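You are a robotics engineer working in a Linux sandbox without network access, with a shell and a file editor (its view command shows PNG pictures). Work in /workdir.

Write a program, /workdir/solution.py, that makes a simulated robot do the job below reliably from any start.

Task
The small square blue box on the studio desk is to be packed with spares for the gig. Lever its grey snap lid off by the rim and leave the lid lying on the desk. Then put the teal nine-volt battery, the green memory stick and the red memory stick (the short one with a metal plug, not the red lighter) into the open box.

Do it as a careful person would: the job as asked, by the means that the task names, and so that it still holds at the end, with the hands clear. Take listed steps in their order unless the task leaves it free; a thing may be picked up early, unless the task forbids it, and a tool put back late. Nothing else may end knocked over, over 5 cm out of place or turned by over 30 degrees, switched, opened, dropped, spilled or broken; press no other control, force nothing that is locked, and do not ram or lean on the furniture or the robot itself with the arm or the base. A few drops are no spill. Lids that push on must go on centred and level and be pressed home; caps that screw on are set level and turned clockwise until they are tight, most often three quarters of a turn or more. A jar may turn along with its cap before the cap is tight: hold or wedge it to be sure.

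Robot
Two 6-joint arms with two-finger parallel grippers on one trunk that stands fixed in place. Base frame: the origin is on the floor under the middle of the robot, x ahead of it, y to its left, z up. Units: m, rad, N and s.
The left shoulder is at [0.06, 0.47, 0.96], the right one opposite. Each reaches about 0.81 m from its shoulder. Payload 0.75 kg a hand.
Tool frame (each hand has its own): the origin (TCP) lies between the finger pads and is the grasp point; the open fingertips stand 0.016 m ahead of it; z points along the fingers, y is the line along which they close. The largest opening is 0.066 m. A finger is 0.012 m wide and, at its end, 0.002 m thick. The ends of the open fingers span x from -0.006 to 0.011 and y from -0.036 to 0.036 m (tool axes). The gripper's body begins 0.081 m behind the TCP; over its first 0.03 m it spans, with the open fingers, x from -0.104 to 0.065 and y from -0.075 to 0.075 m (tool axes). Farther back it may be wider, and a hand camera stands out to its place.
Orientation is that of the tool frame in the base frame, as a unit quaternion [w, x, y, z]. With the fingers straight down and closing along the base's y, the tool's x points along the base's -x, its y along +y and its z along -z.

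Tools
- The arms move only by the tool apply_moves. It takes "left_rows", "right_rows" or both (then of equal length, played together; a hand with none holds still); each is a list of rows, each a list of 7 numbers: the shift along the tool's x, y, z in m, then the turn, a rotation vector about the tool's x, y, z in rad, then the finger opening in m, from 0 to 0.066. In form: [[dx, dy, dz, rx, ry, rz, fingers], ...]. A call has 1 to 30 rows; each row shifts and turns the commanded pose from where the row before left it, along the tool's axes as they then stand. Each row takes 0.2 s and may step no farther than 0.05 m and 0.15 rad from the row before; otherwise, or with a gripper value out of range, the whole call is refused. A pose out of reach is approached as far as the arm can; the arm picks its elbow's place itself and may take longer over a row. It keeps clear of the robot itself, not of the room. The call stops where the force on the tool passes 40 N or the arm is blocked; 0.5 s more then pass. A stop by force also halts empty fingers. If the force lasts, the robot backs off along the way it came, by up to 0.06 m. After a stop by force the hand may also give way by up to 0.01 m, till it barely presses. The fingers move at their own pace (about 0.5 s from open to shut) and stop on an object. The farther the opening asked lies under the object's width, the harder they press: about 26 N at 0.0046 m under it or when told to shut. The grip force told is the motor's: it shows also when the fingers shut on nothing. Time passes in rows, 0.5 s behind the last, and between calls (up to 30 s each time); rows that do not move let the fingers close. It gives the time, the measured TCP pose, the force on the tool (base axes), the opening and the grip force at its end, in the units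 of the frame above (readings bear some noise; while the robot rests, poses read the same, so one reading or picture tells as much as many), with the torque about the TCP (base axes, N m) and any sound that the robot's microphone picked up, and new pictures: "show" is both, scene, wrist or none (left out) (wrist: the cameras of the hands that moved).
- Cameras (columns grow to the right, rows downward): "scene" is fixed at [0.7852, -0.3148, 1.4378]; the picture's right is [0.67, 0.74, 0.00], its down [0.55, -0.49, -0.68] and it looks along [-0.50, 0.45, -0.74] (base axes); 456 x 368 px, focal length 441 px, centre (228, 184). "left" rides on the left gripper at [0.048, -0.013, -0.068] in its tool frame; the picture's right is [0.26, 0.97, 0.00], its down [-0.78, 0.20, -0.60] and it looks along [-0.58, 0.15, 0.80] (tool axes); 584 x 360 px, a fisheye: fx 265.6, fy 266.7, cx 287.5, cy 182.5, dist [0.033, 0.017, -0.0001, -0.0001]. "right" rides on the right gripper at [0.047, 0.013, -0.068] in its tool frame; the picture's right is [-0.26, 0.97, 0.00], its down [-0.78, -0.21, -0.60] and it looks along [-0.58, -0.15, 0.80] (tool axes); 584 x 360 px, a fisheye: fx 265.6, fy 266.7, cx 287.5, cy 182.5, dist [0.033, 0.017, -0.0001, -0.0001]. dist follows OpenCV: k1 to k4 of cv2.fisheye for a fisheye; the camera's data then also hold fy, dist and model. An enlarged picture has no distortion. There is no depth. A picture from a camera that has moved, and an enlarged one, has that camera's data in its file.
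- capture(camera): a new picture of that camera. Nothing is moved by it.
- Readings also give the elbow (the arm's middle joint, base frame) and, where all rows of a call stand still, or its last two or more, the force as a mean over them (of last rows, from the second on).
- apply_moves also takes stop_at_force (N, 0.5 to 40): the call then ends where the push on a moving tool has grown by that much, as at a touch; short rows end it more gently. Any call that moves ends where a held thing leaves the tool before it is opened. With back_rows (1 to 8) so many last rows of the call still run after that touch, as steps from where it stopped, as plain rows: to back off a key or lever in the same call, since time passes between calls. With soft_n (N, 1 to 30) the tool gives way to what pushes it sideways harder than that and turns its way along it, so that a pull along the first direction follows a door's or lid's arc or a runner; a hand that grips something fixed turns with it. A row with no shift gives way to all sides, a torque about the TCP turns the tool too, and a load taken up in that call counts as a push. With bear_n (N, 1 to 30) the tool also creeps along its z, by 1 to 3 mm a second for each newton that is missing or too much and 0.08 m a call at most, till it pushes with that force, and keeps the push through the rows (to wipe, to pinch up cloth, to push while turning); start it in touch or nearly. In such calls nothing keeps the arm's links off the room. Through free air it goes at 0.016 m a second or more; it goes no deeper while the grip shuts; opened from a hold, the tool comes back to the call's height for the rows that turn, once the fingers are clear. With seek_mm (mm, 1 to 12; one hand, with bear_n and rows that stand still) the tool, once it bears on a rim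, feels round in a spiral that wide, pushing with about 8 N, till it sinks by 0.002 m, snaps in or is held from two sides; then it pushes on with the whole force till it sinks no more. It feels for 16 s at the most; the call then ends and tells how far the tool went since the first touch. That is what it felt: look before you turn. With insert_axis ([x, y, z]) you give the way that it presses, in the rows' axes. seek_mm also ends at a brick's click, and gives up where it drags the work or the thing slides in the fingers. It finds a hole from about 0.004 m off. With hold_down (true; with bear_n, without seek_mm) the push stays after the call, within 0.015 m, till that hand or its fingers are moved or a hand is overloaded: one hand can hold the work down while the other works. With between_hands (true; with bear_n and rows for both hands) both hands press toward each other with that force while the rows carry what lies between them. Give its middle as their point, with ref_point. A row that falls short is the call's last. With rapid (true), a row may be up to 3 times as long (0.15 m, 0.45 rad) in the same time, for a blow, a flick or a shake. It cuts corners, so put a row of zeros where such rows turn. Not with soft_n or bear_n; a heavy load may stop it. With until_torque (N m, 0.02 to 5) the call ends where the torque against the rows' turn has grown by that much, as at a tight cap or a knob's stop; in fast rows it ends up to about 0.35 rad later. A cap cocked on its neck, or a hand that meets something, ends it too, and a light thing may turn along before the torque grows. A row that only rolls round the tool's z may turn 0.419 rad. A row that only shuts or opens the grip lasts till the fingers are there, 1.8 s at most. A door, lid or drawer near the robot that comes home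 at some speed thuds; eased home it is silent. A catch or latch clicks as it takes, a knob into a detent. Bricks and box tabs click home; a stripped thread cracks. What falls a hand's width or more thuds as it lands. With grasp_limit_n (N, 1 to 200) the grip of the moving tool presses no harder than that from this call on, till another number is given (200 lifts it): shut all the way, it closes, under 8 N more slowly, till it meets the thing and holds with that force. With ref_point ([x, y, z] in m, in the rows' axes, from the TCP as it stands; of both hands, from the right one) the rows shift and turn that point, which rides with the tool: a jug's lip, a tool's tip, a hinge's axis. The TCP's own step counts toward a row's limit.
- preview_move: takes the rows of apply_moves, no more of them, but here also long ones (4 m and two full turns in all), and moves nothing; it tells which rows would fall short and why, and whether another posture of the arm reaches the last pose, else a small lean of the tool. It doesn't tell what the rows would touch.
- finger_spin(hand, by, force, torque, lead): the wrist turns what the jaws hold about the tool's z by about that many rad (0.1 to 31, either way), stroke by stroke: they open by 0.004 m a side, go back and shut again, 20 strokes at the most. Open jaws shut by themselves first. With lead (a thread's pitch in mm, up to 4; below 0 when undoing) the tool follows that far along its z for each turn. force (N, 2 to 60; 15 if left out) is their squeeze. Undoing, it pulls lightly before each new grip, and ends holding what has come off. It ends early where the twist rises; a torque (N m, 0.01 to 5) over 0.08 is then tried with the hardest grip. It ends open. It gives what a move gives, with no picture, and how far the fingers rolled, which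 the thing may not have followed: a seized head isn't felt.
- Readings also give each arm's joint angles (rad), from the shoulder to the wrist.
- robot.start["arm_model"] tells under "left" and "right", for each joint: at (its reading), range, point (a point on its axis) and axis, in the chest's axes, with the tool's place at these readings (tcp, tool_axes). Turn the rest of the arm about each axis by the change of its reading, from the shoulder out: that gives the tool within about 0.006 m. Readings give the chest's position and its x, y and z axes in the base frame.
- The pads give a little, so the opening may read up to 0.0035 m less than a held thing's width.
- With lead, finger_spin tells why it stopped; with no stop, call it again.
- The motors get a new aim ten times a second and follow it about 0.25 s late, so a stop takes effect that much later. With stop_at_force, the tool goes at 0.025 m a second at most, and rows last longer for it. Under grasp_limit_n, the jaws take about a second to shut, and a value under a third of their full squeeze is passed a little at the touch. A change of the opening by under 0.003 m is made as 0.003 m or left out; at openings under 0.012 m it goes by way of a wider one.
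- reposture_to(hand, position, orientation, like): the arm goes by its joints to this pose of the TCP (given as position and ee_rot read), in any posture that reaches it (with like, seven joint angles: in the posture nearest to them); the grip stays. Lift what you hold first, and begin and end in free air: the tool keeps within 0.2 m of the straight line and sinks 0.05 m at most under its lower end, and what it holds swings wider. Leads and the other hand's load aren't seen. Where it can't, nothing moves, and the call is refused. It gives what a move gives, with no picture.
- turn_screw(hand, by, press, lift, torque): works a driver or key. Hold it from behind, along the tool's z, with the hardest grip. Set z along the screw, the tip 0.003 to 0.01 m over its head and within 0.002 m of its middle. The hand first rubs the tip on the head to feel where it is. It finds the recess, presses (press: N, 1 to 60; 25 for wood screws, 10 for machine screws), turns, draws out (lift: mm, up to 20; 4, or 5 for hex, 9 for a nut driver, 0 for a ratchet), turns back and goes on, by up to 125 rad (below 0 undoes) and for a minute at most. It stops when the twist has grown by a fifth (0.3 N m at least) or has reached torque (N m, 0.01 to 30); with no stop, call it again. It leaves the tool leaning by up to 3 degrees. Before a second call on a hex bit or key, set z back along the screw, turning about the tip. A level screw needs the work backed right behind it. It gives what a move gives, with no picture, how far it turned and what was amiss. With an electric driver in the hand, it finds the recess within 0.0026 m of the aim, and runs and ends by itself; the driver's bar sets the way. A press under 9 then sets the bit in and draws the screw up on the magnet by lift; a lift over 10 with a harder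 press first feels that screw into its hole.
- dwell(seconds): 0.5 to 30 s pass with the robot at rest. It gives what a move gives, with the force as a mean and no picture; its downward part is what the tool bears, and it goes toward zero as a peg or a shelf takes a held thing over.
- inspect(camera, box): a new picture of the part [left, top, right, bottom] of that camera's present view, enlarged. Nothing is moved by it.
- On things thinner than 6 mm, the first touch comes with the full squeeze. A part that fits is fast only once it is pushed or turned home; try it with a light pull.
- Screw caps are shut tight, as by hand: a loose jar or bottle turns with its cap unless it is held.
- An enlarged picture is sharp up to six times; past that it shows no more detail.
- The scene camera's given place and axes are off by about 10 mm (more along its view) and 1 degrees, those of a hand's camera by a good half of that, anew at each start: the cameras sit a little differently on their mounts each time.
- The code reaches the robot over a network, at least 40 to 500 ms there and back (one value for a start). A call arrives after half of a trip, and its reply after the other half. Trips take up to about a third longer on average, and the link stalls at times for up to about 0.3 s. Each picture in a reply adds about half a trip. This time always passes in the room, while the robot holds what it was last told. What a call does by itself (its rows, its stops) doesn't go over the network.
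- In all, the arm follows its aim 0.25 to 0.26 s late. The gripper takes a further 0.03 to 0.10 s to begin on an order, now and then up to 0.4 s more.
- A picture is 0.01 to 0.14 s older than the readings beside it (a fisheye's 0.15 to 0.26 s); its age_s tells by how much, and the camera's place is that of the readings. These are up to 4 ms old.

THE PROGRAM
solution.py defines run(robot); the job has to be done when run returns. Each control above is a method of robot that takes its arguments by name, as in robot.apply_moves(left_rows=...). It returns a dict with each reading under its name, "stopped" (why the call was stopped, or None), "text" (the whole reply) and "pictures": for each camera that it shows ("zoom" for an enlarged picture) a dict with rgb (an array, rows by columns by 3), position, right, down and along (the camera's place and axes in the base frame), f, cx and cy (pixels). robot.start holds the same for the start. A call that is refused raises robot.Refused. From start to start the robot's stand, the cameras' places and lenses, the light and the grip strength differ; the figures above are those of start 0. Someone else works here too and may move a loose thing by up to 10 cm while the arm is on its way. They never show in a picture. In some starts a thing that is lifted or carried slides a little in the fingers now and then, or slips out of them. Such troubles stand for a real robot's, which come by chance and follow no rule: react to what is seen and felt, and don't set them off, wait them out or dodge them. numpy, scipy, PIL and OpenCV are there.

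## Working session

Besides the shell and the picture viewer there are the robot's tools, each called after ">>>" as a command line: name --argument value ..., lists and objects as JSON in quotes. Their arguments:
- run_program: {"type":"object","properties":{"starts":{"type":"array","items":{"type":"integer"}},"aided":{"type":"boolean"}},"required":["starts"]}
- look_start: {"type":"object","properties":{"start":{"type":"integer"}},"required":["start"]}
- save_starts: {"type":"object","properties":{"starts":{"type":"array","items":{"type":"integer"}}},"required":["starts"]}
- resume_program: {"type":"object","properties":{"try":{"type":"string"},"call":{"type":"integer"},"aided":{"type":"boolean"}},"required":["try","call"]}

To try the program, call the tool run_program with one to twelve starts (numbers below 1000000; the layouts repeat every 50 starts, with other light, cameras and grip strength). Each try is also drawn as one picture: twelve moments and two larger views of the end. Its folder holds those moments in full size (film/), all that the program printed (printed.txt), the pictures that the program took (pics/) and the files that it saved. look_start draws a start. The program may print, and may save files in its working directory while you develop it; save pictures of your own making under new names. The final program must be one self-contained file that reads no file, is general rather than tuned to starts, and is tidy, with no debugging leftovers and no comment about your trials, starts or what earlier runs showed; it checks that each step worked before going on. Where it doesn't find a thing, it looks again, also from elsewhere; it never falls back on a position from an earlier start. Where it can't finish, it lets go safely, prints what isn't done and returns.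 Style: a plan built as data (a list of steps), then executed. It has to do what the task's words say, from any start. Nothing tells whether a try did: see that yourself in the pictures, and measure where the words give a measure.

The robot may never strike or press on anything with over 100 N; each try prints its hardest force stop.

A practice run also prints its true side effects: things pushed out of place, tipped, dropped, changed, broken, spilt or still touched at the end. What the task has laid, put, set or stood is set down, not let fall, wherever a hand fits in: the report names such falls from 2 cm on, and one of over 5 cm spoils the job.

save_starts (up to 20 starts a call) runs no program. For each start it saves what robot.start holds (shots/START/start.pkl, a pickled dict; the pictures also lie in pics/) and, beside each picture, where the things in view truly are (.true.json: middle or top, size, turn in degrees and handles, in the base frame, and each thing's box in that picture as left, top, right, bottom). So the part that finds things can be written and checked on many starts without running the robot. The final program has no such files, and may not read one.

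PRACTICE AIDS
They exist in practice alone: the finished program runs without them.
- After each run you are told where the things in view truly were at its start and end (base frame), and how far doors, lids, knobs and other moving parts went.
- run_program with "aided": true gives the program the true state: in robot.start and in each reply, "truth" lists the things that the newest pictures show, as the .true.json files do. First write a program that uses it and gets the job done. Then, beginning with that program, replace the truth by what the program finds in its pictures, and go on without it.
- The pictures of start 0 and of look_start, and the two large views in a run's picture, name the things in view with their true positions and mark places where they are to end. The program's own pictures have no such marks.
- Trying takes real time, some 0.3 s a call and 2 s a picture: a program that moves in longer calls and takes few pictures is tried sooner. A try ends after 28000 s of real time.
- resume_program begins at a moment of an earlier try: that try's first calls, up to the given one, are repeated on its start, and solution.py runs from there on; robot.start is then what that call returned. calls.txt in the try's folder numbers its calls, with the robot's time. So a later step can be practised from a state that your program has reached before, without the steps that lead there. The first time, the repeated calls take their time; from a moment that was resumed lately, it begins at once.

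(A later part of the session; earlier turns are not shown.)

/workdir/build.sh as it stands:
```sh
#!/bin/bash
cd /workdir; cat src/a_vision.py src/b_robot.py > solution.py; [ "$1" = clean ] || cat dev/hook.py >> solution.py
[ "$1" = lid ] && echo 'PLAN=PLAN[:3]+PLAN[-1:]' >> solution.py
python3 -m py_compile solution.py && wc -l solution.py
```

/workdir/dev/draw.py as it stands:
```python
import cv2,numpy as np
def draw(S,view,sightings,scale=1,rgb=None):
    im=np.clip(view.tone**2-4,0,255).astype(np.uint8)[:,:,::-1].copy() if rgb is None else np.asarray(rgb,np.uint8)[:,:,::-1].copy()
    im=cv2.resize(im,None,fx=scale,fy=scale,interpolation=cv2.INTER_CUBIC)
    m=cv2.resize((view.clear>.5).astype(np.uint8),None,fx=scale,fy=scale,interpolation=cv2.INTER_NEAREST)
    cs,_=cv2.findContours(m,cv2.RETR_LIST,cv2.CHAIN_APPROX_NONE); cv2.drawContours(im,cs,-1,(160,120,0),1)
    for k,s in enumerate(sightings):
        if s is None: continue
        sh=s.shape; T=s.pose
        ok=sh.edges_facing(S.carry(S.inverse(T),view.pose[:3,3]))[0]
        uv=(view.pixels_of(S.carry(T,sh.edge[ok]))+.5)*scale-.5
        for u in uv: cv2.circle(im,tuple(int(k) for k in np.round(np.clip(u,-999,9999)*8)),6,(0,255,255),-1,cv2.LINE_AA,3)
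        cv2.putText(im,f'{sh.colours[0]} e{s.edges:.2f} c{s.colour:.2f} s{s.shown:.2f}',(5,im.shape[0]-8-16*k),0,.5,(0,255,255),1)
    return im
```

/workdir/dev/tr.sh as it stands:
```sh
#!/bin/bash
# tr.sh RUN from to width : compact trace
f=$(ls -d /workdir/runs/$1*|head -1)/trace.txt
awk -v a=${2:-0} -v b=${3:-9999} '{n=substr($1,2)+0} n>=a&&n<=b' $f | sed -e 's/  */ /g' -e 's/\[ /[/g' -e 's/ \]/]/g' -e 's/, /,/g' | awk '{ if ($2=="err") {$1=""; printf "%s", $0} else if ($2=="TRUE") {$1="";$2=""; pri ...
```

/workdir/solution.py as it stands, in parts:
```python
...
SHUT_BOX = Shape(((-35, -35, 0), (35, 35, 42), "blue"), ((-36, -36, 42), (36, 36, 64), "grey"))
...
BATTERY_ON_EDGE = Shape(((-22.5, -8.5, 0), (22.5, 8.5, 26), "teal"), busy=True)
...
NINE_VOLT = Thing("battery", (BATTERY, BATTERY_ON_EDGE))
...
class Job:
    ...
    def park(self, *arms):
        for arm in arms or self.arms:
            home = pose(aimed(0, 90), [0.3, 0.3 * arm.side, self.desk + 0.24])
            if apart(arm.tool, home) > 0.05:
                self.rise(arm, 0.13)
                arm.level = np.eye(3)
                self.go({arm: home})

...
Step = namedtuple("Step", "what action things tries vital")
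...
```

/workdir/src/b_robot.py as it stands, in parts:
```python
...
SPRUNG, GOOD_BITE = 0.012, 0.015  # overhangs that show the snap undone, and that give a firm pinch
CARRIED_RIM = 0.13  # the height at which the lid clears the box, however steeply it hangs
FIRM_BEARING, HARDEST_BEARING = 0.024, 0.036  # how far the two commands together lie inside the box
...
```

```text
truly, at the end (base frame, m): ear plug box middle [0.391, 0.084, 0.771], turned -90.0 degrees; nine volt battery middle [0.43, -0.14, 0.792], turned -90.0 degrees; memory stick middle [0.376, -0.08, 0.787], turned -90.0 degrees; memory stick middle [0.466, -0.07, 0.787], turned -90.0 degrees; ear plug box lid middle [0.392, 0.225, 0.761], turned -92.0 degrees; kick fader middle [0.364, -0.498, 0.815], slid to -0.0 (shut 0.0, open 0.08); laptop lid middle [0.426, -0.191, 0.78], turned to -0.0 degrees (shut 0.0, open 103.0); first f key middle [0.414, -0.524, 0.856], turned to -0.0 degrees (shut 0.0, open 4.0); laptop middle [0.433, -0.191, 0.761], turned -86.0 degrees; first f sharp key middle [0.434, -0.536, 0.865], turned to -0.0 degrees (shut 0.0, open 6.0); snare fader middle [0.364, -0.533, 0.815], slid to -0.0 (shut 0.0, open 0.08); first g key middle [0.41, -0.548, 0.855], turned to -0.0 degrees (shut 0.0, open 4.0); first g sharp key middle [0.434, -0.559, 0.865], turned to -0.0 degrees (shut 0.0, open 6.0); first a key middle [0.41, -0.57, 0.855], turned to -0.0 degrees (shut 0.0, open 4.0); hats fader middle [0.364, -0.567, 0.815], slid to -0.0 (shut 0.0, open 0.08); first a sharp key middle [0.434, -0.581, 0.865], turned to -0.0 degrees (shut 0.0, open 6.0)
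truly, parts that move: laptop lid turns from 0 (shut) to 103 (open) degrees: -0 at the start, -0 to -0 on the way, -0 at the end; kick fader slides from 0 (shut) to 80 (open) mm: -0 at the start, -0 to -0 on the way, -0 at the end; first f key turns from 0 (shut) to 4 (open) degrees: -0 at the start, -0 to -0 on the way, -0 at the end; first f sharp key turns from 0 (shut) to 6 (open) degrees: -0 at the start, -0 to -0 on the way, -0 at the end; snare fader slides from 0 (shut) to 80 (open) mm: -0 at the start, -0 to -0 on the way, -0 at the end; first g key turns from 0 (shut) to 4 (open) degrees: -0 at the start, -0 to -0 on the way, -0 at the end; first g sharp key turns from 0 (shut) to 6 (open) degrees: -0 at the start, -0 to -0 on the way, -0 at the end; first a key turns from 0 (shut) to 4 (open) degrees: -0 at the start, -0 to -0 on the way, -0 at the end
Done.

start 202: the program ran to its end; ended at 79 s after 42 calls; force stops 0; side effects: none; picture: runs/085_start202/film.png
truly, at the start (base frame, m): ear plug box middle [0.39, 0.08, 0.771], turned -90.0 degrees; nine volt battery middle [0.43, -0.14, 0.792], turned -90.0 degrees; memory stick middle [0.376, -0.08, 0.787], turned -90.0 degrees; memory stick middle [0.466, -0.07, 0.787], turned -90.0 degrees; ear plug box lid middle [0.39, 0.08, 0.803], turned -90.0 degrees; laptop lid middle [0.426, -0.191, 0.78], turned to -0.0 degrees (shut 0.0, open 103.0); laptop middle [0.433, -0.191, 0.761], turned -86.0 degrees; white adapter lead middle [0.465, 0.027, 0.759]; video adapter middle [0.52, 0.115, 0.755], turned 76.0 degrees; usb plug middle [0.466, 0.02, 0.754], turned 80.0 degrees; loose usb cable middle [0.56, 0.131, 0.755]; jack plug middle [0.522, 0.006, 0.754], turned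 13.0 degrees; usb plug middle [0.577, 0.265, 0.754], turned -62.0 degrees
truly, at the end (base frame, m): ear plug box middle [0.389, 0.086, 0.771], turned -90.0 degrees; nine volt battery middle [0.43, -0.14, 0.792], turned -90.0 degrees; memory stick middle [0.376, -0.08, 0.787], turned -90.0 degrees; memory stick middle [0.466, -0.07, 0.787], turned -90.0 degrees; ear plug box lid middle [0.395, 0.224, 0.761], turned -92.0 degrees; laptop lid middle [0.426, -0.191, 0.78], turned to -0.0 degrees (shut 0.0, open 103.0); kick fader middle [0.364, -0.498, 0.815], slid to -0.0 (shut 0.0, open 0.08); first f key middle [0.414, -0.524, 0.856], turned to -0.0 degrees (shut 0.0, open 4.0); laptop middle [0.433, -0.191, 0.761], turned -86.0 degrees; snare fader middle [0.364, -0.533, 0.815], slid to -0.0 (shut 0.0, open 0.08); first g key middle [0.41, -0.548, 0.855], turned to -0.0 degrees (shut 0.0, open 4.0); first a key middle [0.41, -0.57, 0.855], turned to -0.0 degrees (shut 0.0, open 4.0); hats fader middle [0.364, -0.567, 0.815], slid to -0.0 (shut 0.0, open 0.08); first a sharp key middle [0.434, -0.581, 0.865], turned to -0.0 degrees (shut 0.0, open 6.0); first b key middle [0.415, -0.594, 0.856], turned to -0.0 degrees (shut 0.0, open 4.0); bass fader middle [0.364, -0.602, 0.815], slid to -0.0 (shut 0.0, open 0.08)
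truly, parts that move: laptop lid turns from 0 (shut) to 103 (open) degrees: -0 at the start, -0 to -0 on the way, -0 at the end; kick fader slides from 0 (shut) to 80 (open) mm: -0 at the start, -0 to -0 on the way, -0 at the end; first f key turns from 0 (shut) to 4 (open) degrees: -0 at the start, -0 to -0 on the way, -0 at the end; snare fader slides from 0 (shut) to 80 (open) mm: -0 at the start, -0 to -0 on the way, -0 at the end; first f sharp key turns from 0 (shut) to 6 (open) degrees: -0 at the start, -0 to -0 on the way, -0 at the end; first g key turns from 0 (shut) to 4 (open) degrees: -0 at the start, -0 to -0 on the way, -0 at the end; red keyboard octave down button slides from 0 (shut) to 2 (open) mm: -0 at the start, -0 to -0 on the way, -0 at the end; first g sharp key turns from 0 (shut) to 6 (open) degrees: -0 at the start, -0 to -0 on the way, -0 at the end
Done.

start 220: the program ran to its end; ended at 77 s after 42 calls; force stops 0; side effects: none; picture: runs/085_start220/film.png
truly, at the start (base frame, m): ear plug box middle [0.39, 0.08, 0.771], turned -90.0 degrees; nine volt battery middle [0.43, -0.14, 0.792], turned -90.0 degrees; memory stick middle [0.376, -0.08, 0.787], turned -90.0 degrees; memory stick middle [0.466, -0.07, 0.787], turned -90.0 degrees; ear plug box lid middle [0.39, 0.08, 0.803], turned -90.0 degrees; laptop lid middle [0.426, -0.191, 0.78], turned to -0.0 degrees (shut 0.0, open 103.0); laptop middle [0.433, -0.191, 0.761], turned -86.0 degrees; white adapter lead middle [0.465, 0.027, 0.759]; usb plug middle [0.466, 0.02, 0.754], turned 80.0 degrees; video adapter middle [0.52, 0.115, 0.755], turned 76.0 degrees; jack plug middle [0.522, 0.006, 0.754], turned 13.0 degrees; loose usb cable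 middle [0.56, 0.131, 0.755]; usb plug middle [0.574, -0.019, 0.754], turned 38.0 degrees; usb plug middle [0.577, 0.265, 0.754], turned -62.0 degrees; kick fader middle [0.364, -0.498, 0.815], slid to -0.0 (shut 0.0, open 0.08); loose audio cable middle [0.652, 0.108, 0.763]
truly, at the end (base frame, m): ear plug box middle [0.393, 0.081, 0.771], turned -90.0 degrees; nine volt battery middle [0.43, -0.14, 0.792], turned -90.0 degrees; memory stick middle [0.376, -0.08, 0.787], turned -90.0 degrees; memory stick middle [0.466, -0.07, 0.787], turned -90.0 degrees; ear plug box lid middle [0.405, 0.224, 0.761], turned -93.0 degrees; kick fader middle [0.364, -0.498, 0.815], slid to -0.0 (shut 0.0, open 0.08); laptop lid middle [0.426, -0.191, 0.78], turned to -0.0 degrees (shut 0.0, open 103.0); first f key middle [0.414, -0.524, 0.856], turned to -0.0 degrees (shut 0.0, open 4.0); laptop middle [0.433, -0.191, 0.761], turned -86.0 degrees; snare fader middle [0.364, -0.533, 0.815], slid to -0.0 (shut 0.0, open 0.08); first f sharp key middle [0.434, -0.536, 0.865], turned to -0.0 degrees (shut 0.0, open 6.0); first g key middle [0.41, -0.548, 0.855], turned to -0.0 degrees (shut 0.0, open 4.0); first g sharp key middle [0.434, -0.559, 0.865], turned to -0.0 degrees (shut 0.0, open 6.0); first a key middle [0.41, -0.57, 0.855], turned to -0.0 degrees (shut 0.0, open 4.0); red keyboard arp button middle [0.525, -0.501, 0.88], slid to -0.0 (shut 0.0, open 0.002); hats fader middle [0.364, -0.567, 0.815], slid to -0.0 (shut 0.0, open 0.08)
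truly, parts that move: laptop lid turns from 0 (shut) to 103 (open) degrees: -0 at the start, -0 to -0 on the way, -0 at the end; kick fader slides from 0 (shut) to 80 (open) mm: -0 at the start, -0 to -0 on the way, -0 at the end; first f key turns from 0 (shut) to 4 (open) degrees: -0 at the start, -0 to -0 on the way, -0 at the end; snare fader slides from 0 (shut) to 80 (open) mm: -0 at the start, -0 to -0 on the way, -0 at the end; first f sharp key turns from 0 (shut) to 6 (open) degrees: -0 at the start, -0 to -0 on the way, -0 at the end; first g key turns from 0 (shut) to 4 (open) degrees: -0 at the start, -0 to -0 on the way, -0 at the end; first g sharp key turns from 0 (shut) to 6 (open) degrees: -0 at the start, -0 to -0 on the way, -0 at the end; first a key turns from 0 (shut) to 4 (open) degrees: -0 at the start, -0 to -0 on the way, -0 at the end
Done.

start 200: the program ran to its end; ended at 68 s after 42 calls; force stops 0; side effects: none; picture: runs/085_start200/film.png
truly, at the start (base frame, m): ear plug box middle [0.49, 0.08, 0.771], turned -90.0 degrees; nine volt battery middle [0.53, -0.14, 0.792], turned -90.0 degrees; memory stick middle [0.476, -0.08, 0.787], turned -90.0 degrees; memory stick middle [0.566, -0.07, 0.787], turned -90.0 degrees; laptop lid middle [0.526, -0.191, 0.78], turned to -0.0 degrees (shut 0.0, open 103.0); laptop middle [0.533, -0.191, 0.761], turned -86.0 degrees; ear plug box lid middle [0.49, 0.08, 0.803], turned -90.0 degrees; white adapter lead middle [0.565, 0.027, 0.759]; usb plug middle [0.566, 0.02, 0.754], turned 80.0 degrees; jack plug middle [0.622, 0.006, 0.754], turned 13.0 degrees; video adapter middle [0.62, 0.115, 0.755], turned 76.0 degrees; kick fader middle [0.464, -0.498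, 0.815], slid to -0.0 (shut 0.0, open 0.08); usb plug middle [0.674, -0.019, 0.754], turned 38.0 degrees; loose usb cable middle [0.66, 0.131, 0.755]; first f key middle [0.514, -0.524, 0.856], turned to -0.0 degrees (shut 0.0, open 4.0); usb plug middle [0.677, 0.265, 0.754], turned -62.0 degrees
truly, at the end (base frame, m): ear plug box middle [0.483, 0.078, 0.771], turned -103.0 degrees; nine volt battery middle [0.53, -0.14, 0.792], turned -90.0 degrees; memory stick middle [0.476, -0.08, 0.787], turned -90.0 degrees; memory stick middle [0.566, -0.07, 0.787], turned -90.0 degrees; ear plug box lid middle [0.483, 0.218, 0.761], turned -109.0 degrees; laptop lid middle [0.526, -0.191, 0.78], turned to -0.0 degrees (shut 0.0, open 103.0); first f key middle [0.514, -0.524, 0.856], turned to -0.0 degrees (shut 0.0, open 4.0); laptop middle [0.533, -0.191, 0.761], turned -86.0 degrees; first f sharp key middle [0.534, -0.536, 0.865], turned to -0.0 degrees (shut 0.0, open 6.0); first g sharp key middle [0.534, -0.559, 0.865], turned to -0.0 degrees (shut 0.0, open 6.0); first a sharp key middle [0.534, -0.581, 0.865], turned to -0.0 degrees (shut 0.0, open 6.0); first b key middle [0.515, -0.594, 0.856], turned to -0.0 degrees (shut 0.0, open 4.0); second c key middle [0.515, -0.614, 0.856], turned to -0.0 degrees (shut 0.0, open 4.0); second c sharp key middle [0.535, -0.626, 0.865], turned to -0.0 degrees (shut 0.0, open 6.0); video adapter middle [0.62, 0.115, 0.755], turned 76.0 degrees; white adapter lead middle [0.565, 0.027, 0.759]
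truly, parts that move: laptop lid turns from 0 (shut) to 103 (open) degrees: -0 at the start, -0 to -0 on the way, -0 at the end; kick fader slides from 0 (shut) to 80 (open) mm: -0 at the start, -0 to -0 on the way, -0 at the end; first f key turns from 0 (shut) to 4 (open) degrees: -0 at the start, -0 to -0 on the way, -0 at the end; snare fader slides from 0 (shut) to 80 (open) mm: -0 at the start, -0 to -0 on the way, -0 at the end; red keyboard octave down button slides from 0 (shut) to 2 (open) mm: -0 at the start, -0 to -0 on the way, -0 at the end; hats fader slides from 0 (shut) to 80 (open) mm: -0 at the start, -0 to -0 on the way, -0 at the end; bass fader slides from 0 (shut) to 80 (open) mm: -0 at the start, -0 to -0 on the way, -0 at the end; red keyboard arp button slides from 0 (shut) to 2 (open) mm: -0 at the start, -0 to -0 on the way, -0 at the end
Done.

start 201: the program ran to its end; ended at 75 s after 41 calls; force stops 0; side effects: none; picture: runs/085_start201/film.png
truly, at the start (base frame, m): ear plug box middle [0.49, 0.13, 0.771], turned -90.0 degrees; nine volt battery middle [0.53, -0.09, 0.792], turned -90.0 degrees; memory stick middle [0.476, -0.03, 0.787], turned -90.0 degrees; memory stick middle [0.566, -0.02, 0.787], turned -90.0 degrees; ear plug box lid middle [0.49, 0.13, 0.803], turned -90.0 degrees; laptop lid middle [0.526, -0.141, 0.78], turned to -0.0 degrees (shut 0.0, open 103.0); laptop middle [0.533, -0.141, 0.761], turned -86.0 degrees; white adapter lead middle [0.565, 0.077, 0.759]; usb plug middle [0.566, 0.07, 0.754], turned 80.0 degrees; video adapter middle [0.62, 0.165, 0.755], turned 76.0 degrees; loose usb cable middle [0.659, 0.182, 0.755]; usb plug middle [0.677, 0.316, 0.754], turned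 -62.0 degrees; usb plug middle [0.674, 0.031, 0.754], turned 38.0 degrees; loose audio cable middle [0.752, 0.159, 0.763]; loose usb cable middle [0.753, 0.131, 0.758]
truly, at the end (base frame, m): ear plug box middle [0.49, 0.132, 0.771], turned -85.0 degrees; nine volt battery middle [0.53, -0.09, 0.792], turned -90.0 degrees; memory stick middle [0.476, -0.03, 0.787], turned -90.0 degrees; memory stick middle [0.566, -0.02, 0.787], turned -90.0 degrees; ear plug box lid middle [0.499, 0.279, 0.761], turned -89.0 degrees; first g key middle [0.51, -0.498, 0.855], turned to -0.0 degrees (shut 0.0, open 4.0); first a key middle [0.51, -0.52, 0.855], turned to -0.0 degrees (shut 0.0, open 4.0); first b key middle [0.515, -0.544, 0.856], turned to -0.0 degrees (shut 0.0, open 4.0); first a sharp key middle [0.534, -0.531, 0.865], turned to -0.0 degrees (shut 0.0, open 6.0); laptop lid middle [0.526, -0.141, 0.78], turned to -0.0 degrees (shut 0.0, open 103.0); second c key middle [0.515, -0.564, 0.856], turned to -0.0 degrees (shut 0.0, open 4.0); red keyboard octave down button middle [0.625, -0.421, 0.88], slid to -0.0 (shut 0.0, open 0.002); laptop middle [0.533, -0.141, 0.761], turned -86.0 degrees; red keyboard arp button middle [0.625, -0.451, 0.88], slid to -0.0 (shut 0.0, open 0.002); white adapter lead middle [0.565, 0.077, 0.759]; video adapter middle [0.62, 0.165, 0.755], turned 76.0 degrees
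truly, parts that move: laptop lid turns from 0 (shut) to 103 (open) degrees: -0 at the start, -0 to -0 on the way, -0 at the end; guitar fader slides from 0 (shut) to 80 (open) mm: -0 at the start, -0 to -0 on the way, -0 at the end; second e key turns from 0 (shut) to 4 (open) degrees: -0 at the start, -0 to -0 on the way, -0 at the end; second f key turns from 0 (shut) to 4 (open) degrees: -0 at the start, -0 to -0 on the way, -0 at the end; vocal fader slides from 0 (shut) to 80 (open) mm: -0 at the start, -0 to -0 on the way, -0 at the end; second g key turns from 0 (shut) to 4 (open) degrees: -0 at the start, -0 to -0 on the way, -0 at the end; second f sharp key turns from 0 (shut) to 6 (open) degrees: -0 at the start, -0 to -0 on the way, -0 at the end; first g key turns from 0 (shut) to 4 (open) degrees: -0 at the start, -0 to -0 on the way, -0 at the end
Done.

start 203: the program ran to its end; ended at 66 s after 40 calls; force stops 0; side effects: none; picture: runs/085_start203/film.png
truly, at the start (base frame, m): ear plug box middle [0.44, 0.13, 0.771], turned -90.0 degrees; nine volt battery middle [0.48, -0.09, 0.792], turned -90.0 degrees; memory stick middle [0.426, -0.03, 0.787], turned -90.0 degrees; memory stick middle [0.516, -0.02, 0.787], turned -90.0 degrees; ear plug box lid middle [0.44, 0.13, 0.803], turned -90.0 degrees; laptop lid middle [0.476, -0.141, 0.78], turned to -0.0 degrees (shut 0.0, open 103.0); laptop middle [0.483, -0.141, 0.761], turned -86.0 degrees; video adapter middle [0.57, 0.165, 0.755], turned 76.0 degrees; white adapter lead middle [0.515, 0.077, 0.759]; usb plug middle [0.516, 0.07, 0.754], turned 80.0 degrees; loose usb cable middle [0.609, 0.182, 0.755]; usb plug middle [0.627, 0.316, 0.754], turned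 -62.0 degrees; jack plug middle [0.572, 0.056, 0.754], turned 13.0 degrees; usb plug middle [0.624, 0.031, 0.754], turned 38.0 degrees; loose audio cable middle [0.702, 0.159, 0.763]; kick fader middle [0.414, -0.448, 0.815], slid to -0.0 (shut 0.0, open 0.08)
truly, at the end (base frame, m): ear plug box middle [0.447, 0.135, 0.771], turned -83.0 degrees; nine volt battery middle [0.48, -0.09, 0.792], turned -90.0 degrees; memory stick middle [0.426, -0.03, 0.787], turned -90.0 degrees; memory stick middle [0.516, -0.02, 0.787], turned -90.0 degrees; first f key middle [0.464, -0.474, 0.856], turned to -0.0 degrees (shut 0.0, open 4.0); ear plug box lid middle [0.453, 0.275, 0.761], turned -96.0 degrees; first g key middle [0.46, -0.498, 0.855], turned to -0.0 degrees (shut 0.0, open 4.0); first f sharp key middle [0.484, -0.486, 0.865], turned to -0.0 degrees (shut 0.0, open 6.0); hats fader middle [0.414, -0.517, 0.815], slid to -0.0 (shut 0.0, open 0.08); first a key middle [0.46, -0.52, 0.855], turned to -0.0 degrees (shut 0.0, open 4.0); first g sharp key middle [0.484, -0.509, 0.865], turned to -0.0 degrees (shut 0.0, open 6.0); laptop lid middle [0.476, -0.141, 0.78], turned to -0.0 degrees (shut 0.0, open 103.0); first a sharp key middle [0.484, -0.531, 0.865], turned to -0.0 degrees (shut 0.0, open 6.0); first b key middle [0.465, -0.544, 0.856], turned to -0.0 degrees (shut 0.0, open 4.0); bass fader middle [0.414, -0.552, 0.815], slid to -0.0 (shut 0.0, open 0.08); laptop middle [0.483, -0.141, 0.761], turned -86.0 degrees
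truly, parts that move: laptop lid turns from 0 (shut) to 103 (open) degrees: -0 at the start, -0 to -0 on the way, -0 at the end; kick fader slides from 0 (shut) to 80 (open) mm: -0 at the start, -0 to -0 on the way, -0 at the end; first f key turns from 0 (shut) to 4 (open) degrees: -0 at the start, -0 to -0 on the way, -0 at the end; snare fader slides from 0 (shut) to 80 (open) mm: -0 at the start, -0 to -0 on the way, -0 at the end; first g key turns from 0 (shut) to 4 (open) degrees: -0 at the start, -0 to -0 on the way, -0 at the end; first f sharp key turns from 0 (shut) to 6 (open) degrees: -0 at the start, -0 to -0 on the way, -0 at the end; hats fader slides from 0 (shut) to 80 (open) mm: -0 at the start, -0 to -0 on the way, -0 at the end; first a key turns from 0 (shut) to 4 (open) degrees: -0 at the start, -0 to -0 on the way, -0 at the end
Done.

start 204: the program ran to its end; ended at 81 s after 44 calls; force stops 0; side effects: none; picture: runs/085_start204/film.png
truly, at the start (base frame, m): ear plug box middle [0.44, 0.03, 0.771], turned -90.0 degrees; nine volt battery middle [0.48, -0.19, 0.792], turned -90.0 degrees; memory stick middle [0.426, -0.13, 0.787], turned -90.0 degrees; memory stick middle [0.516, -0.12, 0.787], turned -90.0 degrees; laptop lid middle [0.476, -0.241, 0.78], turned to -0.0 degrees (shut 0.0, open 103.0); laptop middle [0.483, -0.241, 0.761], turned -86.0 degrees; ear plug box lid middle [0.44, 0.03, 0.803], turned -90.0 degrees; white adapter lead middle [0.515, -0.023, 0.759]; usb plug middle [0.516, -0.03, 0.754], turned 80.0 degrees; jack plug middle [0.572, -0.044, 0.754], turned 13.0 degrees; kick fader middle [0.414, -0.548, 0.815], slid to -0.0 (shut 0.0, open 0.08); video adapter middle [0.57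, 0.065, 0.755], turned 76.0 degrees; first f key middle [0.464, -0.574, 0.856], turned to -0.0 degrees (shut 0.0, open 4.0); first f sharp key middle [0.484, -0.586, 0.865], turned to -0.0 degrees (shut 0.0, open 6.0); usb hub lead middle [0.678, -0.276, 0.754]; snare fader middle [0.414, -0.583, 0.815], slid to -0.0 (shut 0.0, open 0.08)
truly, at the end (base frame, m): ear plug box middle [0.443, 0.033, 0.771], turned -86.0 degrees; nine volt battery middle [0.48, -0.19, 0.792], turned -90.0 degrees; memory stick middle [0.426, -0.13, 0.787], turned -90.0 degrees; memory stick middle [0.516, -0.12, 0.787], turned -90.0 degrees; laptop lid middle [0.476, -0.241, 0.78], turned to -0.0 degrees (shut 0.0, open 103.0); laptop middle [0.483, -0.241, 0.761], turned -86.0 degrees; ear plug box lid middle [0.46, 0.173, 0.761], turned -92.0 degrees; kick fader middle [0.414, -0.548, 0.815], slid to -0.0 (shut 0.0, open 0.08); first f key middle [0.464, -0.574, 0.856], turned to -0.0 degrees (shut 0.0, open 4.0); snare fader middle [0.414, -0.583, 0.815], slid to -0.0 (shut 0.0, open 0.08); first f sharp key middle [0.484, -0.586, 0.865], turned to -0.0 degrees (shut 0.0, open 6.0); first g key middle [0.46, -0.598, 0.855], turned to -0.0 degrees (shut 0.0, open 4.0); first g sharp key middle [0.484, -0.609, 0.865], turned to -0.0 degrees (shut 0.0, open 6.0); hats fader middle [0.414, -0.617, 0.815], slid to -0.0 (shut 0.0, open 0.08); first a key middle [0.46, -0.62, 0.855], turned to -0.0 degrees (shut 0.0, open 4.0); first a sharp key middle [0.484, -0.631, 0.865], turned to -0.0 degrees (shut 0.0, open 6.0)
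truly, parts that move: laptop lid turns from 0 (shut) to 103 (open) degrees: -0 at the start, -0 to -0 on the way, -0 at the end; kick fader slides from 0 (shut) to 80 (open) mm: -0 at the start, -0 to -0 on the way, -0 at the end; first f key turns from 0 (shut) to 4 (open) degrees: -0 at the start, -0 to -0 on the way, -0 at the end; first f sharp key turns from 0 (shut) to 6 (open) degrees: -0 at the start, -0 to -0 on the way, -0 at the end; snare fader slides from 0 (shut) to 80 (open) mm: -0 at the start, -0 to -0 on the way, -0 at the end; first g key turns from 0 (shut) to 4 (open) degrees: -0 at the start, -0 to -0 on the way, -0 at the end; first g sharp key turns from 0 (shut) to 6 (open) degrees: -0 at the start, -0 to -0 on the way, -0 at the end; hats fader slides from 0 (shut) to 80 (open) mm: -0 at the start, -0 to -0 on the way, -0 at the end
Done.

start 205: the program ran to its end; ended at 83 s after 41 calls; force stops 0; side effects: none; picture: runs/085_start205/film.png
truly, at the start (base frame, m): ear plug box middle [0.44, 0.08, 0.771], turned -90.0 degrees; nine volt battery middle [0.48, -0.14, 0.792], turned -90.0 degrees; memory stick middle [0.426, -0.08, 0.787], turned -90.0 degrees; memory stick middle [0.516, -0.07, 0.787], turned -90.0 degrees; laptop lid middle [0.476, -0.191, 0.78], turned to -0.0 degrees (shut 0.0, open 103.0); ear plug box lid middle [0.44, 0.08, 0.803], turned -90.0 degrees; laptop middle [0.483, -0.191, 0.761], turned -86.0 degrees; white adapter lead middle [0.515, 0.027, 0.759]; usb plug middle [0.516, 0.02, 0.754], turned 80.0 degrees; video adapter middle [0.57, 0.115, 0.755], turned 76.0 degrees; jack plug middle [0.572, 0.006, 0.754], turned 13.0 degrees; loose usb cable middle [0.61, 0.131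, 0.755]; usb plug middle [0.627, 0.265, 0.754], turned -62.0 degrees; usb hub lead middle [0.678, -0.226, 0.754]; kick fader middle [0.414, -0.498, 0.815], slid to -0.0 (shut 0.0, open 0.08); loose audio cable middle [0.702, 0.108, 0.763]
truly, at the end (base frame, m): ear plug box middle [0.444, 0.083, 0.771], turned -86.0 degrees; nine volt battery middle [0.48, -0.14, 0.792], turned -90.0 degrees; memory stick middle [0.426, -0.08, 0.787], turned -90.0 degrees; memory stick middle [0.516, -0.07, 0.787], turned -90.0 degrees; ear plug box lid middle [0.454, 0.225, 0.761], turned -93.0 degrees; kick fader middle [0.414, -0.498, 0.815], slid to -0.0 (shut 0.0, open 0.08); laptop lid middle [0.476, -0.191, 0.78], turned to -0.0 degrees (shut 0.0, open 103.0); first f key middle [0.464, -0.524, 0.856], turned to -0.0 degrees (shut 0.0, open 4.0); snare fader middle [0.414, -0.533, 0.815], slid to -0.0 (shut 0.0, open 0.08); laptop middle [0.483, -0.191, 0.761], turned -86.0 degrees; first g key middle [0.46, -0.548, 0.855], turned to -0.0 degrees (shut 0.0, open 4.0); hats fader middle [0.414, -0.567, 0.815], slid to -0.0 (shut 0.0, open 0.08); first a key middle [0.46, -0.57, 0.855], turned to -0.0 degrees (shut 0.0, open 4.0); first b key middle [0.465, -0.594, 0.856], turned to -0.0 degrees (shut 0.0, open 4.0); bass fader middle [0.414, -0.602, 0.815], slid to -0.0 (shut 0.0, open 0.08); red keyboard hold button middle [0.576, -0.531, 0.88], slid to -0.0 (shut 0.0, open 0.002)
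truly, parts that move: laptop lid turns from 0 (shut) to 103 (open) degrees: -0 at the start, -0 to -0 on the way, -0 at the end; kick fader slides from 0 (shut) to 80 (open) mm: -0 at the start, -0 to -0 on the way, -0 at the end; first f key turns from 0 (shut) to 4 (open) degrees: -0 at the start, -0 to -0 on the way, -0 at the end; snare fader slides from 0 (shut) to 80 (open) mm: -0 at the start, -0 to -0 on the way, -0 at the end; first g key turns from 0 (shut) to 4 (open) degrees: -0 at the start, -0 to -0 on the way, -0 at the end; first f sharp key turns from 0 (shut) to 6 (open) degrees: -0 at the start, -0 to -0 on the way, -0 at the end; hats fader slides from 0 (shut) to 80 (open) mm: -0 at the start, -0 to -0 on the way, -0 at the end; first g sharp key turns from 0 (shut) to 6 (open) degrees: -0 at the start, -0 to -0 on the way, -0 at the end
Done.

start 207: the program ran to its end; ended at 78 s after 41 calls; force stops 0; side effects: none; picture: runs/085_start207/film.png
truly, at the start (base frame, m): ear plug box middle [0.49, 0.13, 0.771], turned -90.0 degrees; nine volt battery middle [0.53, -0.09, 0.792], turned -90.0 degrees; memory stick middle [0.476, -0.03, 0.787], turned -90.0 degrees; memory stick middle [0.566, -0.02, 0.787], turned -90.0 degrees; ear plug box lid middle [0.49, 0.13, 0.803], turned -90.0 degrees; laptop lid middle [0.526, -0.141, 0.78], turned to -0.0 degrees (shut 0.0, open 103.0); laptop middle [0.533, -0.141, 0.761], turned -86.0 degrees; white adapter lead middle [0.565, 0.077, 0.759]; usb plug middle [0.566, 0.07, 0.754], turned 80.0 degrees; video adapter middle [0.62, 0.165, 0.755], turned 76.0 degrees; jack plug middle [0.622, 0.056, 0.754], turned 13.0 degrees; loose usb cable middle [0.659, 0.182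, 0.755]; usb plug middle [0.677, 0.316, 0.754], turned -62.0 degrees; usb plug middle [0.674, 0.031, 0.754], turned 38.0 degrees
truly, at the end (base frame, m): ear plug box middle [0.493, 0.134, 0.771], turned -86.0 degrees; nine volt battery middle [0.53, -0.09, 0.792], turned -90.0 degrees; memory stick middle [0.476, -0.03, 0.787], turned -90.0 degrees; memory stick middle [0.566, -0.02, 0.787], turned -90.0 degrees; ear plug box lid middle [0.494, 0.276, 0.761], turned -93.0 degrees; first f key middle [0.514, -0.474, 0.856], turned to -0.0 degrees (shut 0.0, open 4.0); first g key middle [0.51, -0.498, 0.855], turned to -0.0 degrees (shut 0.0, open 4.0); first f sharp key middle [0.534, -0.486, 0.865], turned to -0.0 degrees (shut 0.0, open 6.0); first g sharp key middle [0.534, -0.509, 0.865], turned to -0.0 degrees (shut 0.0, open 6.0); laptop lid middle [0.526, -0.141, 0.78], turned to -0.0 degrees (shut 0.0, open 103.0); laptop middle [0.533, -0.141, 0.761], turned -86.0 degrees; white adapter lead middle [0.565, 0.077, 0.759]; video adapter middle [0.62, 0.165, 0.755], turned 76.0 degrees; usb plug middle [0.566, 0.07, 0.754], turned 80.0 degrees; usb plug middle [0.677, 0.316, 0.754], turned -62.0 degrees; loose usb cable middle [0.659, 0.182, 0.755]
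truly, parts that move: laptop lid turns from 0 (shut) to 103 (open) degrees: -0 at the start, -0 to -0 on the way, -0 at the end; kick fader slides from 0 (shut) to 80 (open) mm: -0 at the start, -0 to -0 on the way, -0 at the end; snare fader slides from 0 (shut) to 80 (open) mm: -0 at the start, -0 to -0 on the way, -0 at the end; hats fader slides from 0 (shut) to 80 (open) mm: -0 at the start, -0 to -0 on the way, -0 at the end; first a key turns from 0 (shut) to 4 (open) degrees: -0 at the start, -0 to -0 on the way, -0 at the end; bass fader slides from 0 (shut) to 80 (open) mm: -0 at the start, -0 to -0 on the way, -0 at the end; first b key turns from 0 (shut) to 4 (open) degrees: -0 at the start, -0 to -0 on the way, -0 at the end; second c key turns from 0 (shut) to 4 (open) degrees: -0 at the start, -0 to -0 on the way, -0 at the end
Done.
```

```bash
cd /workdir && python3 dev/bite.py 085; for s in 214 308 204; do echo; dev/tr.sh 085_start$s 20 42 170 | grep -v -e wide -e near | sed -n '/slide_lid/,/survey/p'; done
```

```text
start200 box(490, 82) slides2 over22 bite23 -> 24(w34,t25) 30(w16,t39) 30(w16,t40) f33
start201 box(491, 132) slides1 over22 bite22 -> 27(w34,t13) 36(w14,t39) 35(w14,t39) f33
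start202 box(390, 81) slides3 over20 bite21 -> 24(w34,t12) 32(w16,t34) 33(w14,t39) f33
start203 box(440, 130) slides1 over20 bite21 -> 25(w34,t11) 38(w14,t38) 37(w14,t39) f27
start204 box(439, 32) slides1 over18 bite18 -> 22(w34,t10) 31(w15,t38) 31(w15,t39) 31(w15,t38) f32
start205 box(440, 81) slides0 over19 bite20 -> 25(w34,t11) 36(w14,t38) 35(w14,t39) f25
start207 box(491, 131) slides1 over24 bite26 -> 28(w34,t10) 39(w14,t38) 37(w14,t39) f33
start214 box(390, 80) slides2 over19 bite20 -> 20(w34,t8) 24(w20,t29) 27(w16,t40) f33
start220 box(390, 81) slides2 over21 bite22 -> 27(w34,t13) 36(w14,t37) 36(w14,t38) f33
start231 box(390, 80) slides2 over19 bite21 -> 26(w34,t12) 33(w15,t38) 34(w14,t40) 34(w14,t39) f33
start235 box(391, 82) slides1 over17 bite18 -> 25(w34,t10) 33(w18,t31) 36(w14,t40) f20
start308 box(390, 81) slides2 over20 bite21 -> 26(w34,t11) 35(w17,t34) 37(w14,t41) 37(w14,t40) f23

[29] == slide_lid 
  T  box [390,74,771] y-90 t0 | lid [393,91,806] y-90 t4
[30] l 392,110,815 lag -3,5,-12 w45.1 f0 F8 r 403,43,835 lag 1,-3,-1 w18.2 f0 F14
  T  lid [393,92,806] y-90 t5
[31] l 392,109,816 lag -3,5,-11 w45.1 f0 F9 r 402,44,836 lag 1,-4,-0 w18.2 f0 F13
[31] == lever_up 
  T  box [391,73,773] y-90 t3 | lid [394,90,809] y-90 t8
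[32] l 394,110,816 lag -2,5,-11 w34.3 f0 F8
  T  box [391,71,771] y-90 t0 | lid [394,88,809] y-90 t9
[33] r 404,46,859 lag -1,-5,-20 w18.2 f0 F9 err 0,0,1
  T  lid [394,88,809] y-90 t10
[34] r 404,8,933 lag 1,2,-13 w18.2 f0 F20 err 2,1,2
  T  box [393,74,771] y-90 t0 | lid [397,83,819] y-90 t29
[35] l 397,103,832 lag 1,-1,5 w19.6 f33 F8
  T  box [391,84,771] y-90 t0 | lid [398,88,877] y-90 t40
[36] l 398,104,893 lag -3,3,-16 w15.7 f33 F9 err 1,1,-5
[36] == lay_lid 
  T  lid [396,201,875] y-89 t40
[37] l 396,216,892 lag 1,0,-8 w15.7 f33 F17 err 1,1,-1
  T  lid [393,201,782] y-90 t40
[38] l 393,216,799 lag -1,0,6 w15.7 f33 F20 err -1,0,1
  T  lid [393,204,780] y-90 t35
[39] l 393,215,799 lag -0,0,6 w29.7 f0 F4
  T  lid [394,208,770] y-89 t15
[40] l 396,214,781 lag -0,1,5 w44.8 f0 F15 err 1,0,-0
  T  lid [395,212,761] y-91 t0
[41] l 395,260,781 lag -0,-5,-3 w44.1 f0 F16 err 2,-3,-1
[42] l 392,285,802 lag 0,-2,-8 w44.8 f0 F16 err -1,1,-5
[42] == survey

[29] == slide_lid 
  T  box [391,74,771] y-89 t0 | lid [393,90,806] y-90 t2
[30] l 383,109,809 lag -3,5,-7 w45.0 f0 F7 r 418,38,845 lag -2,-5,-8 w18.2 f0 F10
  T  lid [394,93,807] y-90 t5
[31] l 384,109,810 lag -3,4,-6 w45.0 f0 F7 r 418,41,847 lag -2,-4,-6 w18.2 f0 F11
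[31] == lever_up 
  T  box [391,70,771] y-90 t0 | lid [394,94,810] y-90 t11
[32] l 384,108,810 lag -3,4,-6 w34.1 f0 F7
  T  lid [394,94,810] y-90 t12
[33] r 418,42,867 lag -3,-4,-23 w18.2 f0 F11 err 0,1,-1
  T  lid [394,93,811] y-90 t13
[34] r 414,4,939 lag -0,1,-16 w18.2 f0 F18 err -1,-1,-0
  T  box [393,77,771] y-89 t0 | lid [396,93,821] y-90 t34
[35] l 387,102,823 lag 0,-3,7 w16.6 f23 F5
  T  box [391,84,771] y-90 t0 | lid [396,100,878] y-90 t41
[36] l 388,106,883 lag -3,4,-15 w13.8 f23 F9
  T  lid [395,96,884] y-90 t40
[37] l 388,102,888 lag -3,5,-15 w13.8 f23 F9 err 0,0,-1
[37] == lay_lid 
  T  lid [392,209,886] y-91 t39
[38] l 384,217,889 lag 0,1,-5 w13.8 f23 F16 err -1,2,1
  T  lid [393,207,786] y-90 t40
[39] l 382,215,788 lag -2,1,5 w13.8 f23 F14 err -3,-0,-0
  T  lid [392,209,780] y-90 t37
[40] l 382,215,788 lag -2,1,5 w29.9 f0 F1
  T  lid [392,214,773] y-90 t21
[41] l 385,211,775 lag -1,-1,6 w45.0 f0 F14 err 0,-1,1
  T  lid [393,225,763] y-92 t3
[42] l 385,262,772 lag -1,-2,-5 w44.7 f0 F16 err -0,-1,-2

[25] == slide_lid 
  T  box [442,23,771] y-88 t0 | lid [444,40,805] y-90 t3
[26] l 424,55,806 lag -5,5,-18 w45.1 f0 F7 r 465,-14,839 lag -0,-2,3 w18.3 f0 F18
[26] == lever_up 
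  T  box [442,20,771] y-87 t0 | lid [444,40,809] y-91 t10
[27] l 425,54,807 lag -4,4,-17 w34.1 f0 F7
  T  lid [444,40,810] y-92 t11
[28] r 466,-13,856 lag -2,-4,-24 w18.3 f0 F8 err 1,1,-3
  T  lid [444,40,810] y-92 t12
[29] r 460,-49,926 lag 1,3,-18 w18.3 f0 F20 err 0,1,-2
  T  box [445,31,771] y-86 t0 | lid [446,40,823] y-90 t38
[30] l 427,48,826 lag -2,-3,2 w15.0 f33 F4
  T  box [443,33,771] y-86 t0 | lid [446,42,879] y-91 t39
[31] l 429,50,881 lag -4,2,-21 w14.7 f32 F8
  T  lid [445,40,884] y-91 t38
[32] l 428,48,886 lag 0,2,-17 w14.7 f32 F18 err 1,-0,-1
[32] == lay_lid 
  T  lid [457,158,880] y-90 t40
[33] l 439,164,883 lag -1,-2,-13 w14.7 f32 F17 err -1,-0,-3
  T  lid [459,159,782] y-90 t40
[34] l 439,164,788 lag -1,-2,4 w14.7 f32 F14 err -1,0,-1
  T  lid [459,162,779] y-90 t34
[35] l 440,165,787 lag -1,-2,3 w29.7 f0 F9
  T  lid [459,166,771] y-90 t17
[36] l 439,162,773 lag -1,-0,5 w44.4 f0 F17 err -1,-1,1
  T  lid [460,173,761] y-92 t0
[37] l 445,206,773 lag -4,-7,-6 w44.0 f0 F14 err 0,-6,1
[38] l 445,233,792 lag -2,-2,-12 w44.7 f0 F16 err -2,1,-6
[38] == survey
```

```bash
cd /workdir && sed -i 's/^CARRIED_RIM = 0.13 /CARRIED_RIM = 0.115 /' src/b_robot.py && grep -n CARRIED_RIM src/b_robot.py && cat dev/from_hang.py && dev/tr.sh 080_start234 100 125 170 | grep -v -e wide -e near; grep -c . runs/081_start309/calls.txt; cat runs/081_start309/printed.txt; sed -n 1,5p runs/081_start309/calls.txt
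```

```text
280:CARRIED_RIM = 0.115  # the height at which the lid clears the box, however steeply it hangs
659:        self.go({left: shifted(left.tool, (wedge.at(0, CARRIED_RIM, left.width) - left.tool)[2, 3] * UP)},

# ======== resume with the lid hanging
def _from_hang(job):
    L=job.left; L.opening=0.0; L.command=shifted(L.reading,[0,0,0.012])
    box=Sighting(SHUT_BOX,pose(None,[0.388,0.075,0.747]),1,1,1); job.known[BOX]=box
    wedge,pusher=levers(job.left,job.right,box)
    L.load=Load(LID,None,L.width,wedge.pitch,L.tool)
    job.go({L: shifted(L.tool, (wedge.at(0, CARRIED_RIM, L.width) - L.tool)[2, 3] * UP)},step=0.008, within=0.006)
    job.robot.capture(camera='scene')
    job.lay_lid(wedge,0.012,(np.linalg.norm(DESK_PATCH,axis=-1)>0.05)*1.0)
    job.robot.capture(camera='scene')
PLAN=[Step('hang',_from_hang,(),1,False),PLAN[2],PLAN[-1]]

[100] r 292,-6,954 lag 2,-2,1 w60.1 f0 F21 err 1,-0,-1
[100] == pick left battery Grip(angle=180,pitch=80)
[101] r 301,-300,987 lag 2,1,-4 w60.1 f0 F14 err 1,0,-3
[102] l 358,-15,896 lag 0,1,4 w38.5 f0 F27 err -0,1,3
[103] l 342,-0,831 lag 1,-1,3 w38.5 f0 F12 err -2,3,-7
[104] l 355,-1,806 lag 2,-5,10 w38.5 f0 F5 err 1,-2,2
[105] l 363,-6,796 lag -2,-1,7 w38.5 f0 F23 err 1,-3,5
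[106] l 363,0,780 lag 1,-4,10 w38.5 f0 F8 err -1,2,1
  T  battery [364,-7,763] y74 t91
[108] l 363,1,778 lag 1,-3,8 w15.9 f33 F12
  T  battery [364,-6,820] y65 t91
[109] l 363,2,835 lag -3,4,-18 w15.9 f33 F14 err 0,0,3
[109] == lower_into_box left battery
  T  battery [427,88,846] y81 t94
[110] l 426,94,862 lag -3,2,-15 w15.9 f33 F24 err -3,4,-2
 v110_089 BATTERY_ON_EDGE hand e0.87 c0.99 s0.83 at 427,93,832 yaw133 lean3 d 1,-0,2
  T  battery [441,80,820] y121 t91
[111] l 441,86,837 lag -3,2,2 w15.9 f33 F21 err -1,3,1
 v111_091 BATTERY_ON_EDGE hand e0.93 c0.99 s0.82 at 443,84,808 yaw132 lean2 d 0,-0,-0
  T  battery [442,74,811] y127 t90
[112] l 442,80,827 lag 0,0,1 w15.9 f33 F22 err -0,-1,0
  T  battery [441,74,769] y129 t90
[113] l 442,80,786 lag 3,-3,5 w15.9 f34 F7 err -1,-0,-1
[113] == let_go left
  T  battery [442,73,767] y117 t90
[114] l 442,80,785 lag 3,-4,5 w23.9 f0 F5
[115] l 444,77,839 lag -3,1,-21 w23.9 f0 F9 err 2,-3,-1
[115] == look_into_box left battery
[116] l 446,76,874 lag -2,1,-20 w23.9 f0 F9 err 3,-1,4
[117] l 435,86,851 lag -0,-2,2 w61.9 f0 F25 err 0,-1,-0
 v117_094 BATTERY inbox e0.49 c0.80 s1.00 at 451,75,750 yaw-49 lean0 d 11,-5,-4
 v117_095 BATTERY_ON_EDGE inbox e0.87 c0.99 s1.00 at 442,77,754 yaw132 lean2 d 2,-3,-1
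[117] == pass_over green memory stick
[117] == survey
[118] l 436,86,872 lag -2,2,-20 w61.9 f0 F10 err 1,-0,2
[119] l 371,112,957 lag 1,1,-11 w59.0 f0 F22 err -1,2,3
[120] == pick right green memory stick Grip(angle=0,pitch=66)
[121] l 298,302,987 lag 1,-1,-5 w59.0 f0 F14 err -3,2,-2
[122] r 496,-85,902 lag 1,-3,-0 w40.0 f0 F22 err 0,-2,-3
[123] r 495,-76,852 lag 2,0,4 w40.0 f0 F6 err -2,-0,-3
[124] r 512,-73,827 lag 1,-1,3 w40.0 f0 F21 err 3,1,2
[125] r 514,-71,811 lag -3,-1,2 w40.0 f0 F21 err -1,1,0
225
put the battery into the box: the battery is not where it was
put the battery into the box: stopped in row 7 (left hand): the held thing left the tool; the commanded pose is now the measured one
put the battery into the box: stopped in row 5 (left hand): the held thing left the tool; the commanded pose is now the measured one
Done.
1 1.5 s apply_moves
2 3.3 s apply_moves
3 5.1 s apply_moves
4 7.8 s apply_moves
5 10.2 s apply_moves
```

```bash
cd /workdir && cat > dev/from_edge.py <<'E'

# ======== resume with the battery on edge in the box
def _from_edge(job):
    job.ruled_out.add(SHUT_BOX); job.in_box[NINE_VOLT]=BATTERY_ON_EDGE; job.handled.add(NINE_VOLT)
    job.park()
PLAN=[Step('edge',_from_edge,(),1,False),PLAN[0],PLAN[4],PLAN[5],PLAN[-1]]
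E
./build.sh && cat dev/from_edge.py >> solution.py && sed -n 114,119p runs/080_start234/calls.txt
```

```text
1479 solution.py
114 216.2 s apply_moves
115 218.0 s apply_moves
116 219.4 s apply_moves
117 220.8 s apply_moves
118 223.1 s apply_moves
119 225.5 s apply_moves
```

>>> resume_program --try "080_start234" --call 117 --aided true

```text
start 234: the program ran to its end; ended at 454 s after 115 calls; force stops 0; side effects: none; picture: runs/086_start234/film.png
truly, at the start (base frame, m): ear plug box middle [0.44, 0.08, 0.771], turned -90.0 degrees; nine volt battery middle [0.48, -0.14, 0.792], turned -90.0 degrees; memory stick middle [0.426, -0.08, 0.787], turned -90.0 degrees; memory stick middle [0.516, -0.07, 0.787], turned -90.0 degrees; ear plug box lid middle [0.44, 0.08, 0.803], turned -90.0 degrees; white adapter lead middle [0.515, 0.027, 0.759]; laptop lid middle [0.476, -0.191, 0.78], turned to -0.0 degrees (shut 0.0, open 103.0); usb plug middle [0.516, 0.02, 0.754], turned 80.0 degrees; video adapter middle [0.57, 0.115, 0.755], turned 76.0 degrees; laptop middle [0.483, -0.191, 0.761], turned -86.0 degrees; loose usb cable middle [0.609, 0.132, 0.755]; jack plug middle [0.572, 0.006, 0.754], turned 13.0 degrees; usb plug middle [0.627, 0.266, 0.754], turned -62.0 degrees
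truly, at the end (base frame, m): ear plug box middle [0.438, 0.077, 0.771], turned -89.0 degrees; nine volt battery middle [0.439, 0.074, 0.767], turned 37.0 degrees; memory stick middle [0.425, 0.076, 0.784], turned -179.0 degrees; memory stick middle [0.459, 0.083, 0.773], turned 165.0 degrees; ear plug box lid middle [0.435, 0.199, 0.761], turned -93.0 degrees; laptop lid middle [0.476, -0.191, 0.78], turned to -0.0 degrees (shut 0.0, open 103.0); first f key middle [0.464, -0.524, 0.856], turned to -0.0 degrees (shut 0.0, open 4.0); laptop middle [0.483, -0.191, 0.761], turned -86.0 degrees; first g key middle [0.46, -0.548, 0.855], turned to -0.0 degrees (shut 0.0, open 4.0); first f sharp key middle [0.484, -0.536, 0.865], turned to -0.0 degrees (shut 0.0, open 6.0); first g sharp key middle [0.484, -0.559, 0.865], turned to -0.0 degrees (shut 0.0, open 6.0); first a key middle [0.46, -0.57, 0.855], turned to -0.0 degrees (shut 0.0, open 4.0); first a sharp key middle [0.484, -0.581, 0.865], turned to -0.0 degrees (shut 0.0, open 6.0); first b key middle [0.465, -0.594, 0.856], turned to -0.0 degrees (shut 0.0, open 4.0); second c key middle [0.465, -0.614, 0.856], turned to -0.0 degrees (shut 0.0, open 4.0); video adapter middle [0.57, 0.115, 0.755], turned 76.0 degrees
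truly, parts that move: laptop lid turns from 0 (shut) to 103 (open) degrees: -0 at the start, -0 to -0 on the way, -0 at the end; first f key turns from 0 (shut) to 4 (open) degrees: -0 at the start, -0 to -0 on the way, -0 at the end; first g key turns from 0 (shut) to 4 (open) degrees: -0 at the start, -0 to -0 on the way, -0 at the end; first f sharp key turns from 0 (shut) to 6 (open) degrees: -0 at the start, -0 to -0 on the way, -0 at the end; first g sharp key turns from 0 (shut) to 6 (open) degrees: -0 at the start, -0 to -0 on the way, -0 at the end; first a key turns from 0 (shut) to 4 (open) degrees: -0 at the start, -0 to -0 on the way, -0 at the end; first a sharp key turns from 0 (shut) to 6 (open) degrees: -0 at the start, -0 to -0 on the way, -0 at the end; first b key turns from 0 (shut) to 4 (open) degrees: -0 at the start, -0 to -0 on the way, -0 at the end
put the green memory stick into the box: the green memory stick is not seen in the box
put the green memory stick into the box: the green memory stick is nowhere in sight
Done.
```

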